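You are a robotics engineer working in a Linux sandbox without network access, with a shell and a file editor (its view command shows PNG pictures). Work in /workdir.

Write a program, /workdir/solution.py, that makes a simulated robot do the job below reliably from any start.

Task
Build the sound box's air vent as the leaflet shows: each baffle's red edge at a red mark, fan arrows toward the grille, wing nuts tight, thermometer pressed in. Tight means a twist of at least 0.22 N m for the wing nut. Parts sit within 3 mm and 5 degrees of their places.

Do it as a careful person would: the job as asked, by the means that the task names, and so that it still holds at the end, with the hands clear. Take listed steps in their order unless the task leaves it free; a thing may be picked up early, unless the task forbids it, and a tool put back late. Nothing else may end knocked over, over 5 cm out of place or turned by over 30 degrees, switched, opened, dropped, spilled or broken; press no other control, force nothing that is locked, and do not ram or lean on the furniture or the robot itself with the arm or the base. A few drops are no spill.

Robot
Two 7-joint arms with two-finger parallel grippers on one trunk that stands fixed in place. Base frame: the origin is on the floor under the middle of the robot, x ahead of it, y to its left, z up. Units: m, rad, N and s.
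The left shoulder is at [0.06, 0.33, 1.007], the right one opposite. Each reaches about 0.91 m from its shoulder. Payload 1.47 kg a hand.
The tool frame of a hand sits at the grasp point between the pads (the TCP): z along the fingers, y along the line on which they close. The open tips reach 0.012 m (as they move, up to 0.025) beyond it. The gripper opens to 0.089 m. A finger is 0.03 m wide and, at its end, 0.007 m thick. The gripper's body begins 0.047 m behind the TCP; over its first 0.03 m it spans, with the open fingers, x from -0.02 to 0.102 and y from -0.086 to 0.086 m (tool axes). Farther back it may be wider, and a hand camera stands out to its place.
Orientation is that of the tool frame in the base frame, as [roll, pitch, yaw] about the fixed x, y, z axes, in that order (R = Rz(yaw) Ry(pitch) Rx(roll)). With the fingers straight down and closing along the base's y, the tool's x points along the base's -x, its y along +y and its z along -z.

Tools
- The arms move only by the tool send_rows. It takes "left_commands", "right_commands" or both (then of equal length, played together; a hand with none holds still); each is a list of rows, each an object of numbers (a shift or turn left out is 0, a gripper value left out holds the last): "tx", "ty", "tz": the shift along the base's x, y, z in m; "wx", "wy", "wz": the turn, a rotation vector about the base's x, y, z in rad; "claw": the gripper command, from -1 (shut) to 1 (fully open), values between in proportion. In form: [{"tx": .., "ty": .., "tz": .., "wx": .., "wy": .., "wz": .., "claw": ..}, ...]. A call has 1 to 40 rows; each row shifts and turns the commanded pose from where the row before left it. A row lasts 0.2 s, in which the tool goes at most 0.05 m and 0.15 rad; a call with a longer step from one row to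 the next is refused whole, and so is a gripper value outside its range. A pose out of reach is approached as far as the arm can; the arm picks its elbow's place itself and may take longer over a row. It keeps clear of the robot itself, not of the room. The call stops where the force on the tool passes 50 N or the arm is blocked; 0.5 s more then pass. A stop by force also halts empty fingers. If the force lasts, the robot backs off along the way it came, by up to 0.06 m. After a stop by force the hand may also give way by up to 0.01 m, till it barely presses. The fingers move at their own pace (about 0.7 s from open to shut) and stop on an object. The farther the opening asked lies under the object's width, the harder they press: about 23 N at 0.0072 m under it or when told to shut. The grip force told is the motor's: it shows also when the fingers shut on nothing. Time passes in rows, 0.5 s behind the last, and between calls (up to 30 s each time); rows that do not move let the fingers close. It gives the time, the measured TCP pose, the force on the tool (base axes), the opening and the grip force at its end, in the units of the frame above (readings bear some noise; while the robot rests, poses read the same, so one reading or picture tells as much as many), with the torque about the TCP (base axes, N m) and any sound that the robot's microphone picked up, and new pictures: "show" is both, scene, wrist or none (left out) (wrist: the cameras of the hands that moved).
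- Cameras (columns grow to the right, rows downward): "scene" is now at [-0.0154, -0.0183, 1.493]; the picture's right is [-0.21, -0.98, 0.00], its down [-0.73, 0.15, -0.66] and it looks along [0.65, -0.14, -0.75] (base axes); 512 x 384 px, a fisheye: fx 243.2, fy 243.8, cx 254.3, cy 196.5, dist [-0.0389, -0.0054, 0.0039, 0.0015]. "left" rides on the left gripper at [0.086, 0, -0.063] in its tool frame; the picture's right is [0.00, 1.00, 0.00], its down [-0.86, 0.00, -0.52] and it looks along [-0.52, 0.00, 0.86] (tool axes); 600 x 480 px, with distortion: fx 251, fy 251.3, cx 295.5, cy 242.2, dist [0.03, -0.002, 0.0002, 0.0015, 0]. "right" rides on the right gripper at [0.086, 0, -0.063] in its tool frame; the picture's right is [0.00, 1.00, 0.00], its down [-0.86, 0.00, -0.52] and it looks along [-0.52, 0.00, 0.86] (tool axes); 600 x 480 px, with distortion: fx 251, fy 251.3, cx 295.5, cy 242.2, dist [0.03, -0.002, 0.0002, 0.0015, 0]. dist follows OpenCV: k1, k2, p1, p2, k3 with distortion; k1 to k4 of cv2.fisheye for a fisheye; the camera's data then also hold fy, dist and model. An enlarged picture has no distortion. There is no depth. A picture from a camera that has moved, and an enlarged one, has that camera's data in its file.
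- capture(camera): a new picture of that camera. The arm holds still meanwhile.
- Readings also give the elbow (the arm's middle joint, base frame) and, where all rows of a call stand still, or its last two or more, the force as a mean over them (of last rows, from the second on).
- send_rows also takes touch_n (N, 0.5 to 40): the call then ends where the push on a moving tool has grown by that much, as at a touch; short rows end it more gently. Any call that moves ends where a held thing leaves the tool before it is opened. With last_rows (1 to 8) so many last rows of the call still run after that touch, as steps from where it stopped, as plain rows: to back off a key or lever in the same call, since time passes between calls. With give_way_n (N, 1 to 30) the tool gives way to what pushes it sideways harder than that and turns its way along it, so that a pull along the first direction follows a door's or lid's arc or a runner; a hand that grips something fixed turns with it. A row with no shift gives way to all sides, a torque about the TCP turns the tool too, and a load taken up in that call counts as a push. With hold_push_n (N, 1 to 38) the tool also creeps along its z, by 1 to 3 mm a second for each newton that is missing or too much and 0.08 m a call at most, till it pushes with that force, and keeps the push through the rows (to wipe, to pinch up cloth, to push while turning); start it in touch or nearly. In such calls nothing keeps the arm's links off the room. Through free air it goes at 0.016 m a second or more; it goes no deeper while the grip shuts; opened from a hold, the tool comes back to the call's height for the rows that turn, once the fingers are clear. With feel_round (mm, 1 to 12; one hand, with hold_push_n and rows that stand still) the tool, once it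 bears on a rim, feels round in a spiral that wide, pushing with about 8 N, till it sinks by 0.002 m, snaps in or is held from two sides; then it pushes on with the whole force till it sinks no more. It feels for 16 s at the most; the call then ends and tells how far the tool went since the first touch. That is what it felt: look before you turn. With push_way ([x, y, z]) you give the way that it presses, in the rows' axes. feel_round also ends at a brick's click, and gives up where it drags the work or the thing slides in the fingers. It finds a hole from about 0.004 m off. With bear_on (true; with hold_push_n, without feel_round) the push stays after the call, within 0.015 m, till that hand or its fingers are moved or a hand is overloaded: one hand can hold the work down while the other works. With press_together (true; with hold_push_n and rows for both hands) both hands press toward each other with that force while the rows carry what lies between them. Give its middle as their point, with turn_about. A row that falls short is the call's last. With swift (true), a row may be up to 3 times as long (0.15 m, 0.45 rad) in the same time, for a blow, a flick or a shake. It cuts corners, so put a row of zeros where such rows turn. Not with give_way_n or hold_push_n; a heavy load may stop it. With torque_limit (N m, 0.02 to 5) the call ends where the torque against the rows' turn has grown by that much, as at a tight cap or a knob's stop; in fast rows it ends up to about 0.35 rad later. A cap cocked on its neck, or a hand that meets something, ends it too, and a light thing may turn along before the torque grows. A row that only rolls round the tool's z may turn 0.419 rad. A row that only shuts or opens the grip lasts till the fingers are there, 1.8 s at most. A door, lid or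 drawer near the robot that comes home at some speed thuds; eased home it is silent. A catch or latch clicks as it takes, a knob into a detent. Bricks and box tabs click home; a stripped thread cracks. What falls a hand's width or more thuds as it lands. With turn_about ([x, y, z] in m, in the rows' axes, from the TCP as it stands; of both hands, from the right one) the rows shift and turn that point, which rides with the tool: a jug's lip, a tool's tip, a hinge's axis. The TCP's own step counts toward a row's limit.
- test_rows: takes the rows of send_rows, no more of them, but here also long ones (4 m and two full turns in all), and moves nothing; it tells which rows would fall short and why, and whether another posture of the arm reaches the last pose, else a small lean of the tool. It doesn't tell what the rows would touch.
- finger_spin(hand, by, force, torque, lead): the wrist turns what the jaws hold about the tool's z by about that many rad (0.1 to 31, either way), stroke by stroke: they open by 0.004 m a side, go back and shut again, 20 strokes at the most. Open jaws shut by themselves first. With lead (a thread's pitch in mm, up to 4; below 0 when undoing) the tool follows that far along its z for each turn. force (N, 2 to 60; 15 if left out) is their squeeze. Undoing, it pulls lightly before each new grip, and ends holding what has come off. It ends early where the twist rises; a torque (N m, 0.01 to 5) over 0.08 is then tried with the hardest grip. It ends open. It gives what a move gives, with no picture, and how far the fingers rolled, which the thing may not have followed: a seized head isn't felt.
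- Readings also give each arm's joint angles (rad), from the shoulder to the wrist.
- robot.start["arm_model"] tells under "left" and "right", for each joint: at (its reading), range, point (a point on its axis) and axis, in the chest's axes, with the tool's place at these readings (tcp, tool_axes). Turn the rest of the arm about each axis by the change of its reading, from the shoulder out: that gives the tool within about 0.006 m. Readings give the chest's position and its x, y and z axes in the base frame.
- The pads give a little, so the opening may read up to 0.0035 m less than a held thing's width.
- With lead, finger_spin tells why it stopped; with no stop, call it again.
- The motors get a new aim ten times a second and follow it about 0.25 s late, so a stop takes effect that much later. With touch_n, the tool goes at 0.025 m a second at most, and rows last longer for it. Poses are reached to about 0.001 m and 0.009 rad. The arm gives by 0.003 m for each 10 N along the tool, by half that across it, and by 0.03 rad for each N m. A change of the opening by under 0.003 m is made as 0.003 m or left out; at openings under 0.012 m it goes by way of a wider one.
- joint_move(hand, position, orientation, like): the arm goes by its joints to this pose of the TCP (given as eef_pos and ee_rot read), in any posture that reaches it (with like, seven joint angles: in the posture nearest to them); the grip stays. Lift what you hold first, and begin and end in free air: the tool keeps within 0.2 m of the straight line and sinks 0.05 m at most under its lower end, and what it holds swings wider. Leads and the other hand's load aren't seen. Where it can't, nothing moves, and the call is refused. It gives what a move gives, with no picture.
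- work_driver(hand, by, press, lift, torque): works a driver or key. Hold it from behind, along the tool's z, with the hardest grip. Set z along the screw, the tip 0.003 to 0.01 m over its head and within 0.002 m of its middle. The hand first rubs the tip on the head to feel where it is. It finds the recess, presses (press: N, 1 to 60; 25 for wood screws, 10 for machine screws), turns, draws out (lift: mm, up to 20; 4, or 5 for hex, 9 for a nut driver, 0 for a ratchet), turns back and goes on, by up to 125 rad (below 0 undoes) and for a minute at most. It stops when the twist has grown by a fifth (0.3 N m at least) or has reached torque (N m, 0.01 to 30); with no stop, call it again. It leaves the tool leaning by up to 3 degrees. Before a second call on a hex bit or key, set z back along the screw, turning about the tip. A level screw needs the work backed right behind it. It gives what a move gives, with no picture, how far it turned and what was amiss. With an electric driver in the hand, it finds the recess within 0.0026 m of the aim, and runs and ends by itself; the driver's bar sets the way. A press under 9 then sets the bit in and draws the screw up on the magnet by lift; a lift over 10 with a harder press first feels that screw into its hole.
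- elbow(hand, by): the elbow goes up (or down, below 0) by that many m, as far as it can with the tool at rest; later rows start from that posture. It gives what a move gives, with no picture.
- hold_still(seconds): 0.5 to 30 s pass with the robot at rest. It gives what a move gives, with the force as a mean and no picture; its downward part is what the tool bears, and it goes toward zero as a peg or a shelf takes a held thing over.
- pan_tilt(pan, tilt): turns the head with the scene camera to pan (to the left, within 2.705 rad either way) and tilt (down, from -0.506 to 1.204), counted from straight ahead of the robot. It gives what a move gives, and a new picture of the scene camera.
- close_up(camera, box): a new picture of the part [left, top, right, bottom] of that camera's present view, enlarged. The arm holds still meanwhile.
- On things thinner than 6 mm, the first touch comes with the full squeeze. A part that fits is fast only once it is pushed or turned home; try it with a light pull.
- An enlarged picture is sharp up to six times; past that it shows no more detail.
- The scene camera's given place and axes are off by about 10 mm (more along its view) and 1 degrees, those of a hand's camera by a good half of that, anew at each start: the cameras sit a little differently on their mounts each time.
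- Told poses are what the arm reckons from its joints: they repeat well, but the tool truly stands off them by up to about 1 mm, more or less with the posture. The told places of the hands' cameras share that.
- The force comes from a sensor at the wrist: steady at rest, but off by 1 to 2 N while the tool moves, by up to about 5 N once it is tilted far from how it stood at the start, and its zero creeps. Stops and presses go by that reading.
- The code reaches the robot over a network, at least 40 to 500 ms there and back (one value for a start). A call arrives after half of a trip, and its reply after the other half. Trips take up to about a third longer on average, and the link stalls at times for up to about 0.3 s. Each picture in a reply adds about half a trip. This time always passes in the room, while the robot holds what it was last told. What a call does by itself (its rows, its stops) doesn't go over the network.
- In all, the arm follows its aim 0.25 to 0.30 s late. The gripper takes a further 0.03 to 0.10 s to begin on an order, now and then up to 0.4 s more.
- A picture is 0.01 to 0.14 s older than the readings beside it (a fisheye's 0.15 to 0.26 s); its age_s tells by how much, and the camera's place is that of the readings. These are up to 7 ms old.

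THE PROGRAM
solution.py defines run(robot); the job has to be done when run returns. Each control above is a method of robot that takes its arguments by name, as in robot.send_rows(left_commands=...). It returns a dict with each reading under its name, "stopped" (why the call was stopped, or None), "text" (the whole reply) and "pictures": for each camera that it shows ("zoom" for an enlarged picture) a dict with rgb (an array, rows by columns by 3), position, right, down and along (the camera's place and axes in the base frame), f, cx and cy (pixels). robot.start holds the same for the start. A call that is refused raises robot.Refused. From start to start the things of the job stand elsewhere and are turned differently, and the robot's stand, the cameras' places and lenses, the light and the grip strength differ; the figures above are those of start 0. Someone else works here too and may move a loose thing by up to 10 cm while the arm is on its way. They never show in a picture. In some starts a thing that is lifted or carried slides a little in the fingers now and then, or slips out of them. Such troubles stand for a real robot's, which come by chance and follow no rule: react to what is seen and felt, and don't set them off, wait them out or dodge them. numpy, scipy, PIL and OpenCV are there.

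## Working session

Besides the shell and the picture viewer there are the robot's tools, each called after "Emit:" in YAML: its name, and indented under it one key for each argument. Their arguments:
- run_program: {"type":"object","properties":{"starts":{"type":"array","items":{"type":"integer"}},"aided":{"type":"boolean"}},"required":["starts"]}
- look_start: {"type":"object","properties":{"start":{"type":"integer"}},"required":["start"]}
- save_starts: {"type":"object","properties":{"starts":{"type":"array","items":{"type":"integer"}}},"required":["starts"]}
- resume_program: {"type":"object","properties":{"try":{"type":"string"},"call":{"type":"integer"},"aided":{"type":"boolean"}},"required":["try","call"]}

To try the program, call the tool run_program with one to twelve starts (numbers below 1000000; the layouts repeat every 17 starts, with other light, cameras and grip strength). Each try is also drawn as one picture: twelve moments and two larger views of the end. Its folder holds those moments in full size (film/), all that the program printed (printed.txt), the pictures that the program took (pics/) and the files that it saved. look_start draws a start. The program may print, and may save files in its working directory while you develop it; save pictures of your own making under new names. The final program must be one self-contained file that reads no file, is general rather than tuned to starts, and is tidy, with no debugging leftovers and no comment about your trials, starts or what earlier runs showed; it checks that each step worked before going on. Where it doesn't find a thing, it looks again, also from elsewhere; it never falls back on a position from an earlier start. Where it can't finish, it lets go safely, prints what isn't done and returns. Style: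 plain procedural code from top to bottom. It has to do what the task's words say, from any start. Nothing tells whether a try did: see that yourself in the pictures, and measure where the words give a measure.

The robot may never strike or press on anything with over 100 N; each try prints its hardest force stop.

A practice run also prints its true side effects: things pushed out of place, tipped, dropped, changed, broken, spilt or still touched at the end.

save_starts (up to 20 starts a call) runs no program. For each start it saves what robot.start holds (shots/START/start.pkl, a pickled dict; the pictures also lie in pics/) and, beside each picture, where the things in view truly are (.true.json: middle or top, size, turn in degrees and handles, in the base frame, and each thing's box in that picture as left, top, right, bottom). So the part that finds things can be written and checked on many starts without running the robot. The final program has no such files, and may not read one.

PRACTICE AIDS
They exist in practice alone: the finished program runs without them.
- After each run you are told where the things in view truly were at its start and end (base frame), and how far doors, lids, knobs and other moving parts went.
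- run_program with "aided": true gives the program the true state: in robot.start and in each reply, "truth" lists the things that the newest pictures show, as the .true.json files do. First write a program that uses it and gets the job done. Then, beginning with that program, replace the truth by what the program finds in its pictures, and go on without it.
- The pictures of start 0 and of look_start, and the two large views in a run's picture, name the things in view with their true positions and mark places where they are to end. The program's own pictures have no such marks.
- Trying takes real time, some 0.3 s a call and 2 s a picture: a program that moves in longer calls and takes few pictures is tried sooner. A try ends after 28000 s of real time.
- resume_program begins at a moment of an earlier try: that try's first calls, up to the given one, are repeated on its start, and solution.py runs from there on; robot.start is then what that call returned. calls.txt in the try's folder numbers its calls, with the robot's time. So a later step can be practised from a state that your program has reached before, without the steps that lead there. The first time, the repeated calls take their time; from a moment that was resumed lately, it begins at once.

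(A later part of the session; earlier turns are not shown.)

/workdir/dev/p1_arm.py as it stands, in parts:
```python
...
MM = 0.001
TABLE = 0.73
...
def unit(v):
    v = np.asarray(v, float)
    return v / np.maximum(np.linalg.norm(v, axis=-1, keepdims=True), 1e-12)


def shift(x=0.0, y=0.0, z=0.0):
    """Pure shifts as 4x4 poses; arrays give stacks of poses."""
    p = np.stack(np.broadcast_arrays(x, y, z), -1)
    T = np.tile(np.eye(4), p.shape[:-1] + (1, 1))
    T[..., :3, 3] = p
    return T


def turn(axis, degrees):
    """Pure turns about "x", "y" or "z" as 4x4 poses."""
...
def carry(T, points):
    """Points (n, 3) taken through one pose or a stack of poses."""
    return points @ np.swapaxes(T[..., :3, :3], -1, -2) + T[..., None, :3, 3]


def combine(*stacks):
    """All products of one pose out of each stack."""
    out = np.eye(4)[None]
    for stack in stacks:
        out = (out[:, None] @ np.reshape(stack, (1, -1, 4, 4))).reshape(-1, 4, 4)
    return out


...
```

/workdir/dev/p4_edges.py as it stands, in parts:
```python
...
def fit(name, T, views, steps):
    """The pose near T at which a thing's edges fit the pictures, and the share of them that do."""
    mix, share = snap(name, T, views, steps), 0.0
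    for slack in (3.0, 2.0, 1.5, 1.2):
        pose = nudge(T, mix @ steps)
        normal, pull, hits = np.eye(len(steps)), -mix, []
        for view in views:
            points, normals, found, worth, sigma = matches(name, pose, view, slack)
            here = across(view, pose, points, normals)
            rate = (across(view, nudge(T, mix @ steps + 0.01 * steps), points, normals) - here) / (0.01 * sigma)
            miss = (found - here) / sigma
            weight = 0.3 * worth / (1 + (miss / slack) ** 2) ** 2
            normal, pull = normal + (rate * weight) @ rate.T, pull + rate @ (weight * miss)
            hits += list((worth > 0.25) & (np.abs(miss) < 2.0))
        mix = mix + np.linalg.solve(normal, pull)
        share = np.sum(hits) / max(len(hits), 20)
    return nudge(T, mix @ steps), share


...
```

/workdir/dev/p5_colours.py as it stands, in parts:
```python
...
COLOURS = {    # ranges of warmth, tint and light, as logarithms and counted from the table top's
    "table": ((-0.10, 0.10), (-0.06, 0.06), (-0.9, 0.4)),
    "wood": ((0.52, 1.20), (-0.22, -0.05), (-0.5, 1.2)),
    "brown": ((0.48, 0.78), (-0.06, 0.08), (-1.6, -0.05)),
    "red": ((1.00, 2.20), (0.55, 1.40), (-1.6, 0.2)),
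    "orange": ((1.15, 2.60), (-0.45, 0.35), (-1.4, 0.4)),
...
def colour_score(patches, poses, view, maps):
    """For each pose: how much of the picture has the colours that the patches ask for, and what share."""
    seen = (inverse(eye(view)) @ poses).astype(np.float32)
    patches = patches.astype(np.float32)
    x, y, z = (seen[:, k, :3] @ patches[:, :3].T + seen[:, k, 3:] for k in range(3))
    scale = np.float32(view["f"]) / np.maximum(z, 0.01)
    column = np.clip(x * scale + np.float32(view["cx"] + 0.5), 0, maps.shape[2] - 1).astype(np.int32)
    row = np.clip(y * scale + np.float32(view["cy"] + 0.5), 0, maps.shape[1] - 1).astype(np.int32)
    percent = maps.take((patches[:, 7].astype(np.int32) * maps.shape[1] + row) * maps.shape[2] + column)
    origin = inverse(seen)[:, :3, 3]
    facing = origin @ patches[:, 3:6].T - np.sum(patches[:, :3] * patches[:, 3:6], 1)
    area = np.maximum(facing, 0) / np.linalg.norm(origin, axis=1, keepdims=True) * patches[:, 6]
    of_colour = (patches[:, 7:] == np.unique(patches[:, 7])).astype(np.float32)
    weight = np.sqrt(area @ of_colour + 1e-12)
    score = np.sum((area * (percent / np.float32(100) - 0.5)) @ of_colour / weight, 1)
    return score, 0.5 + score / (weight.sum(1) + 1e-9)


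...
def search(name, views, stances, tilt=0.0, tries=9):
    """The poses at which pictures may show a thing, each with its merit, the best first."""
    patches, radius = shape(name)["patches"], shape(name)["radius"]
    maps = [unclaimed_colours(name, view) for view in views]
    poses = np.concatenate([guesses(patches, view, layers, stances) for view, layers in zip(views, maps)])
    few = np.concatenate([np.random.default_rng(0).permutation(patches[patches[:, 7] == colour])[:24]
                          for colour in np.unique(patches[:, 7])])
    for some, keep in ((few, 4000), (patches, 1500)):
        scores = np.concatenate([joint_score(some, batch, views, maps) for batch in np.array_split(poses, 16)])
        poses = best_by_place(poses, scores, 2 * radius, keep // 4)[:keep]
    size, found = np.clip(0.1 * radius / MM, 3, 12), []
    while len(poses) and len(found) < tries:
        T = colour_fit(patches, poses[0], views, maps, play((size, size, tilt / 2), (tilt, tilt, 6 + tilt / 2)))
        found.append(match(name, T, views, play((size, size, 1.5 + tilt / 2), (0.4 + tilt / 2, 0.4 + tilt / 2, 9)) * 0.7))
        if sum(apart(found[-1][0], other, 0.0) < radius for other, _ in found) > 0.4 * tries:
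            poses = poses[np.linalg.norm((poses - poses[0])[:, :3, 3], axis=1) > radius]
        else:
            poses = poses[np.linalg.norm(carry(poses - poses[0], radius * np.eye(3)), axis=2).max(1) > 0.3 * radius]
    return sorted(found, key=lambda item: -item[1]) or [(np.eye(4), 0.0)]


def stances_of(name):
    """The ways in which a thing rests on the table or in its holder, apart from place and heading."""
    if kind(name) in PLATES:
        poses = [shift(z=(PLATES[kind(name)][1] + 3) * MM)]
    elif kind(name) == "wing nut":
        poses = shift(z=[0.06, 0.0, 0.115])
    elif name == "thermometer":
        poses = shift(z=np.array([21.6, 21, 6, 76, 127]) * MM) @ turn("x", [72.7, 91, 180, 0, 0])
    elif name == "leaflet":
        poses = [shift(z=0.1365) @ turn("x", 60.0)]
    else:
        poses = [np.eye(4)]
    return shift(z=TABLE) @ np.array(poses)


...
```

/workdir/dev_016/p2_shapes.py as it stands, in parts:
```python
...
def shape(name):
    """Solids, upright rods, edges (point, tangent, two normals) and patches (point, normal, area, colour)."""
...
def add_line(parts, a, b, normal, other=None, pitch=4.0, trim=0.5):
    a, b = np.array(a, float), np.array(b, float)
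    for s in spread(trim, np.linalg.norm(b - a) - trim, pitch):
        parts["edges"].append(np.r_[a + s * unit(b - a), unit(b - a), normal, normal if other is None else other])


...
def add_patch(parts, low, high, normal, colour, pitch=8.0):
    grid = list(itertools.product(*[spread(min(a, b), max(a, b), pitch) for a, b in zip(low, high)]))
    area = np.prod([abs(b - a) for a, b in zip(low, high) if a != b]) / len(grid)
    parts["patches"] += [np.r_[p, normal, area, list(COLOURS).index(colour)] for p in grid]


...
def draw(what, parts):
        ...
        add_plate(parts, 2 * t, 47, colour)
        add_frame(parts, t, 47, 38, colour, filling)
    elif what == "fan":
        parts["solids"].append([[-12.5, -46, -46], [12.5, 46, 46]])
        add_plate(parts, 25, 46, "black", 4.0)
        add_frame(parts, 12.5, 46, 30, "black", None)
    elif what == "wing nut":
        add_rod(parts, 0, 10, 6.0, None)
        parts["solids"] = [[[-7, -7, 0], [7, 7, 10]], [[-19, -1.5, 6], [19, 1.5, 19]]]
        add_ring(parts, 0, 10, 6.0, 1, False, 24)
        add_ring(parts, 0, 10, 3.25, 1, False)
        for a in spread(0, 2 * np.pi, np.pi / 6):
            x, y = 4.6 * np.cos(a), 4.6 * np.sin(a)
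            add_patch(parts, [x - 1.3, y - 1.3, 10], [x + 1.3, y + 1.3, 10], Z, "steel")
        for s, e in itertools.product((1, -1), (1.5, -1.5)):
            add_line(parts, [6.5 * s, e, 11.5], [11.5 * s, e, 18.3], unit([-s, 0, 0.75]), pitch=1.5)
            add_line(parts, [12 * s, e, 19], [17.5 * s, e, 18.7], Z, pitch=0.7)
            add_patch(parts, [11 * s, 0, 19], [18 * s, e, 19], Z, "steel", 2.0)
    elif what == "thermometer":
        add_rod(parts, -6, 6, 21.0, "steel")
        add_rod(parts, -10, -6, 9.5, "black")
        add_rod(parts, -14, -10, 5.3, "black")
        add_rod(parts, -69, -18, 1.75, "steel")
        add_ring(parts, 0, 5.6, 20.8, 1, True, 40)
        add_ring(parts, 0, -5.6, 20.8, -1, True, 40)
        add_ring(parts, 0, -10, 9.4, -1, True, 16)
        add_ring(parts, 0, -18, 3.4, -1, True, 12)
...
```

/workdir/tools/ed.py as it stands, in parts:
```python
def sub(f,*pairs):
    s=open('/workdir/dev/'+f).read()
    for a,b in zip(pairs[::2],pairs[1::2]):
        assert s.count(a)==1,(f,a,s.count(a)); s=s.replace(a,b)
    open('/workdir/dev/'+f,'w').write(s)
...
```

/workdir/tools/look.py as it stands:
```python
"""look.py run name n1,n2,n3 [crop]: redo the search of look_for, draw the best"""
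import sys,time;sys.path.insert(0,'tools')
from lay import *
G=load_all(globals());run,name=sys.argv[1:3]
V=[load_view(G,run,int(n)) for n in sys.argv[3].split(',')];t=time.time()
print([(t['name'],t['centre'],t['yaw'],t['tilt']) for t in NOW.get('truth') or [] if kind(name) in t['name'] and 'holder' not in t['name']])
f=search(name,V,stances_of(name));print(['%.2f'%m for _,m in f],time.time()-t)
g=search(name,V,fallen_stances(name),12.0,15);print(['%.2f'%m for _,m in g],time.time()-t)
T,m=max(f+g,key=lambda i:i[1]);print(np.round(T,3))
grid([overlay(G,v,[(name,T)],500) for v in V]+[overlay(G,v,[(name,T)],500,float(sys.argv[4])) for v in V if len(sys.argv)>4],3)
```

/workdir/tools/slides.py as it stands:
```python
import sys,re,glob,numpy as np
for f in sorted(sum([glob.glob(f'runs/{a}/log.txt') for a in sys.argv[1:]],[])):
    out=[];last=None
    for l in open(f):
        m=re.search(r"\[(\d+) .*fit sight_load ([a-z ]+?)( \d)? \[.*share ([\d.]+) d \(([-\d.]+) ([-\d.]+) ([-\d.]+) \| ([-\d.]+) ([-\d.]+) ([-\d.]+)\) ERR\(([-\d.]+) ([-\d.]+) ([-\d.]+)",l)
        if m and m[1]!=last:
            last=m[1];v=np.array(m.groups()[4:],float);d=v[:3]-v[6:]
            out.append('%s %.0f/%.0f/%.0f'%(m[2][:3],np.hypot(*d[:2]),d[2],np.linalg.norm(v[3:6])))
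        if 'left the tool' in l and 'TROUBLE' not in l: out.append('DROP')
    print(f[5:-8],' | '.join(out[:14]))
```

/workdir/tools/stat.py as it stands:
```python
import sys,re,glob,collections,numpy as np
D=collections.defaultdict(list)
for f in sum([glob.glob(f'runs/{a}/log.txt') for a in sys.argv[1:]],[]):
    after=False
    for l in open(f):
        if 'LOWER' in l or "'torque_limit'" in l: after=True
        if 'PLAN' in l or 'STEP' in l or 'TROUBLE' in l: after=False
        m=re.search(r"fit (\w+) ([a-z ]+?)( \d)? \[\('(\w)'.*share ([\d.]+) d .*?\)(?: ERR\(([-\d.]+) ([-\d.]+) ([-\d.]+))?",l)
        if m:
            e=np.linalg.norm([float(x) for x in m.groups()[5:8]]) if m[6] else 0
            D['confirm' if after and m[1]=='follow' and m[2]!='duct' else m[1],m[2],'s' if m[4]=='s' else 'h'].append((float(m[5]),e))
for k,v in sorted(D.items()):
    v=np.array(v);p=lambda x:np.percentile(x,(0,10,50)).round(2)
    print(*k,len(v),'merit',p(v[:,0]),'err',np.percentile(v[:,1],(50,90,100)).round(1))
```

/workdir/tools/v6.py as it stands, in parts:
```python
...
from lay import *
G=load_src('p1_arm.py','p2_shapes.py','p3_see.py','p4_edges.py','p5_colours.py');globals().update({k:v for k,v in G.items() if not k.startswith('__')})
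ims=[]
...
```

View /workdir/pics/m.png

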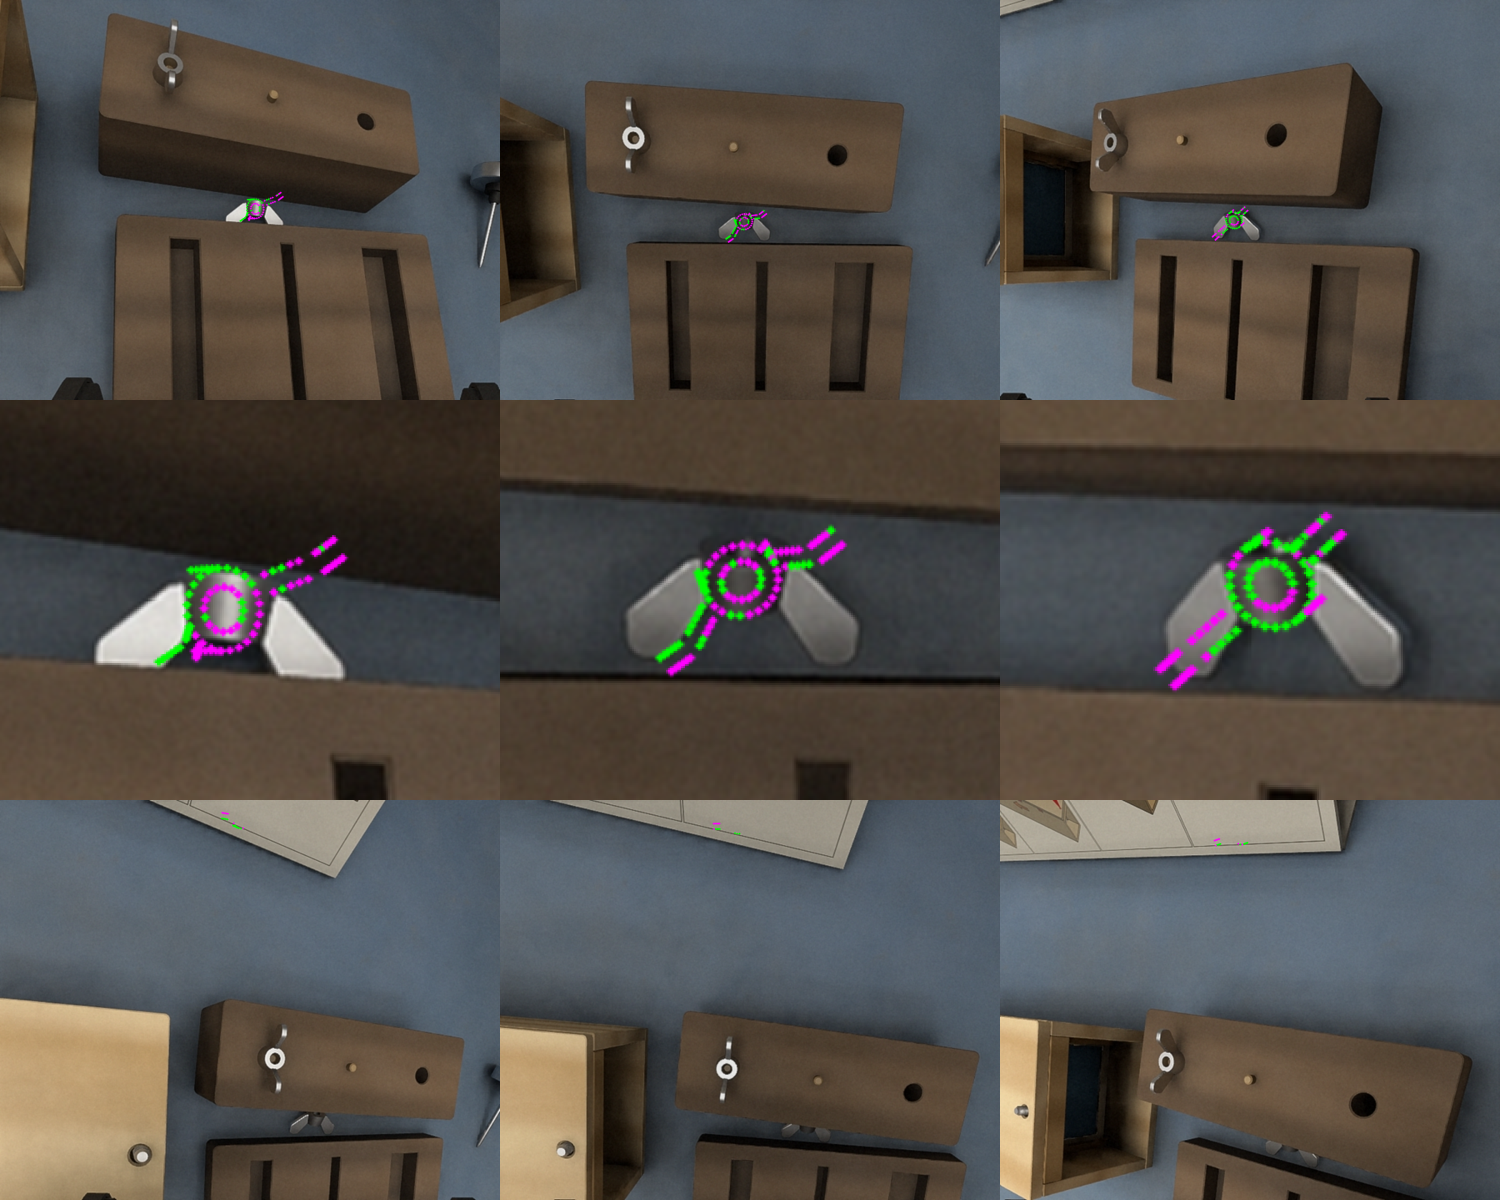

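```bash
cd /workdir
cat > /tmp/e.py <<'E'
import sys;sys.path.insert(0,'tools')
from ed import *
sub('p2_shapes.py','''            add_line(parts, [6.5 * s, e, 11.5], [11.5 * s, e, 18.3], unit([-s, 0, 0.75]), pitch=1.5)
            add_line(parts, [12 * s, e, 19], [17.5 * s, e, 18.7], Z, pitch=0.7)
            add_patch(parts, [11 * s, 0, 19], [18 * s, e, 19], Z, "steel", 2.0)
''','''            wing = np.array([[x * s, e, z] for x, z in ((6, 10.6), (12, 19), (17.3, 19), (19.3, 15.5), (18.7, 11), (7.5, 1.8))])
            for a, b in zip(wing, wing[1:]):
                out = s * unit(np.cross(b - a, Y))
                add_line(parts, a, b, out if out[2] > 0.5 else 0.5 * out, e * Y, 0.7 if out[2] > 0.9 else 1.5)
            add_patch(parts, [11 * s, 0, 19], [18 * s, e, 19], Z, "steel", 2.0)
            for x, z in ((7, 5), (9.5, 8), (12, 11)):
                add_patch(parts, [x * s, e, z], [(x + 5.5) * s, e, z + 6], unit(e * Y), "steel", 3.0)
''','[[-19, -1.5, 6], [19, 1.5, 19]]]','[[-19, -1.5, 6], [19, 1.5, 18]]]')
sub('p5_colours.py','''    of_colour = (''','''    area *= (patches[:, 7] != list(COLOURS).index("steel")) | (poses[:, 2, :3] @ patches[:, 3:6].T > 0.25)
    of_colour = (''','''patches ask for, and what share."""
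    seen =''','''patches ask for, and what share.
    Steel counts only where it faces up, as elsewhere it mirrors what lies around it."""
    seen =''','''        poses = shift(z=[0.06, 0.0, 0.115])
''','''        poses = combine(shift(z=[0.06, 0.0, 0.022, 0.114]), shift(z=[0.0, 6.8 * MM]) @ turn("x", [0.0, 112.0]))
''','''    return sorted(found, key=lambda item: -item[1]) or''','''    found = [(T, merit) for T, merit in found if carry(T, shape(name)["hull"])[:, 2].min() > TABLE - 0.02 or name == "duct"]
    return sorted(found, key=lambda item: -item[1]) or''')
sub('p4_edges.py','max(len(hits), 20)','max(len(hits), 20 * len(views))')
sub('p5_colours.py','''    found = [(T, merit) for T, merit in found if carry(T, shape(name)["hull"])[:, 2].min() > TABLE - 0.02 or name == "duct"]
''','')
E
python3 /tmp/e.py; export OMP_NUM_THREADS=1; python3 tools/look.py 020_start43 "wing nut 1" 388,391,394;python3 tools/look.py 020_start43 "wing nut 1" 363,366,369 ; python3 tools/look.py 020_start43 "wing nut 1" 375,379,382 1.3; python3 -c "
import cv2
cv2.imwrite('pics/m.png',cv2.imread('pics/m.png')[400:])"
```

```text
[('wing nut', [0.751, -0.247, 0.799], -2.0, 0), ('wing nut', [0.703, -0.308, 0.735], 89.0, 112)]
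['0.52', '0.34', '0.19', '0.13', '0.13', '0.07', '0.03', '0.00', '0.00'] 2.623624563217163
['0.45', '0.41', '0.37', '0.25', '0.24', '0.22', '0.16', '0.15', '0.14', '0.13', '0.11', '0.00', '0.00', '0.00', '0.00'] 6.611989498138428
[[ 0.099 -0.373 -0.923  0.911]
 [-0.995 -0.037 -0.092 -0.271]
 [-0.     0.927 -0.375  0.737]
 [ 0.     0.     0.     1.   ]]
[('wing nut', [0.751, -0.247, 0.799], -2.0, 0), ('wing nut', [0.703, -0.308, 0.735], 89.0, 112)]
['0.69', '0.68', '0.66', '0.66', '0.66', '0.29', '0.26', '0.24', '0.19'] 2.7223618030548096
['0.65', '0.60', '0.59', '0.58', '0.58', '0.56', '0.43', '0.31', '0.28', '0.26', '0.25', '0.24', '0.23', '0.23', '0.22'] 7.204737663269043
[[-0.024 -0.375 -0.927  0.711]
 [-1.     0.009  0.022 -0.31 ]
 [-0.001  0.927 -0.375  0.737]
 [ 0.     0.     0.     1.   ]]
[('wing nut', [0.751, -0.247, 0.799], -2.0, 0), ('wing nut', [0.703, -0.308, 0.735], 89.0, 112)]
['0.78', '0.78', '0.78', '0.77', '0.45', '0.31', '0.26', '0.23', '0.21'] 2.7371022701263428
['0.74', '0.73', '0.71', '0.71', '0.71', '0.70', '0.52', '0.48', '0.34', '0.32', '0.29', '0.26', '0.23', '0.23', '0.22'] 7.102885484695435
[[-0.033 -0.375 -0.927  0.711]
 [-0.999  0.012  0.03  -0.308]
 [-0.     0.927 -0.375  0.738]
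 [ 0.     0.     0.     1.   ]]
```

View /workdir/pics/m.png

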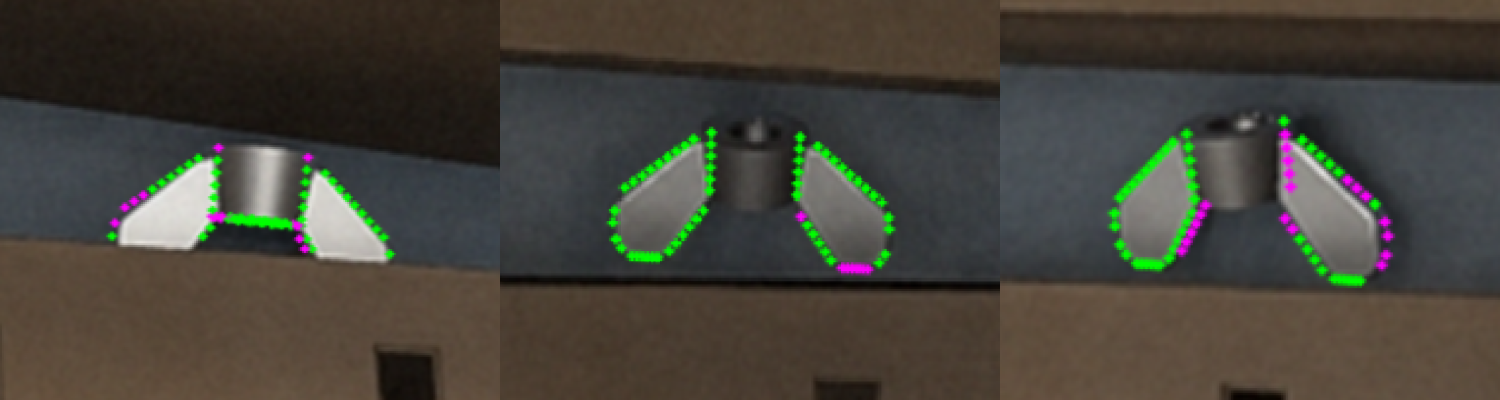

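```bash
cd /workdir; ls; ls dev tools runs; wc -l dev/*.py; df -h . | tail -1
```

```text
__pycache__
dev
dev_016
pics
runs
shots
solution.py
start0
tools
dev:
p1_arm.py
p2_shapes.py
p3_see.py
p4_edges.py
p5_colours.py
p6_find.py
p7_grasp.py
p8_handle.py
p9_job.py
x1.py
x2.py
x3.py
x4.py
x5.py
x_base.py
x_log.py
x_resume.py

runs:
002_start1
003_start1
004_start1
005_start1
006_start22
006_start24
007_start17
007_start19
007_start20
007_start21
007_start23
007_start25
007_start26
007_start28
007_start29
007_start30
007_start31
007_start33
008_start1
009_start1
010_start1
011_start1
012_start1
013_start1
014_start0
014_start2
014_start3
014_start4
014_start6
014_start7
015_start6
016_start0
016_start11
016_start12
016_start13
016_start14
016_start15
016_start16
016_start2
016_start3
016_start5
016_start8
016_start9
017_start2
018_start34
018_start39
018_start43
018_start47
018_start48
018_start49
019_start39
020_start43

tools:
__pycache__
ba.py
ba2.py
ba3.py
cal.py
cams5.pkl
ed.py
fake.py
fanv.py
kin0.py
lay.py
look.py
mk.sh
mont.py
orth.py
plan1.py
reach.py
res.sh
seen.pkl
show.py
slides.py
stat.py
survey.py
t1.py
t2.py
v1.py
v2.py
v3.py
v4.py
v5.py
v6.py
   435 dev/p1_arm.py
   218 dev/p2_shapes.py
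    90 dev/p3_see.py
   183 dev/p4_edges.py
   221 dev/p5_colours.py
   160 dev/p6_find.py
   150 dev/p7_grasp.py
   155 dev/p8_handle.py
   250 dev/p9_job.py
    21 dev/x1.py
    44 dev/x2.py
    28 dev/x3.py
    28 dev/x4.py
    37 dev/x5.py
    63 dev/x_base.py
    59 dev/x_log.py
     5 dev/x_resume.py
  2147 total
/dev/vda        252G  4.1G   78G   5% /
```

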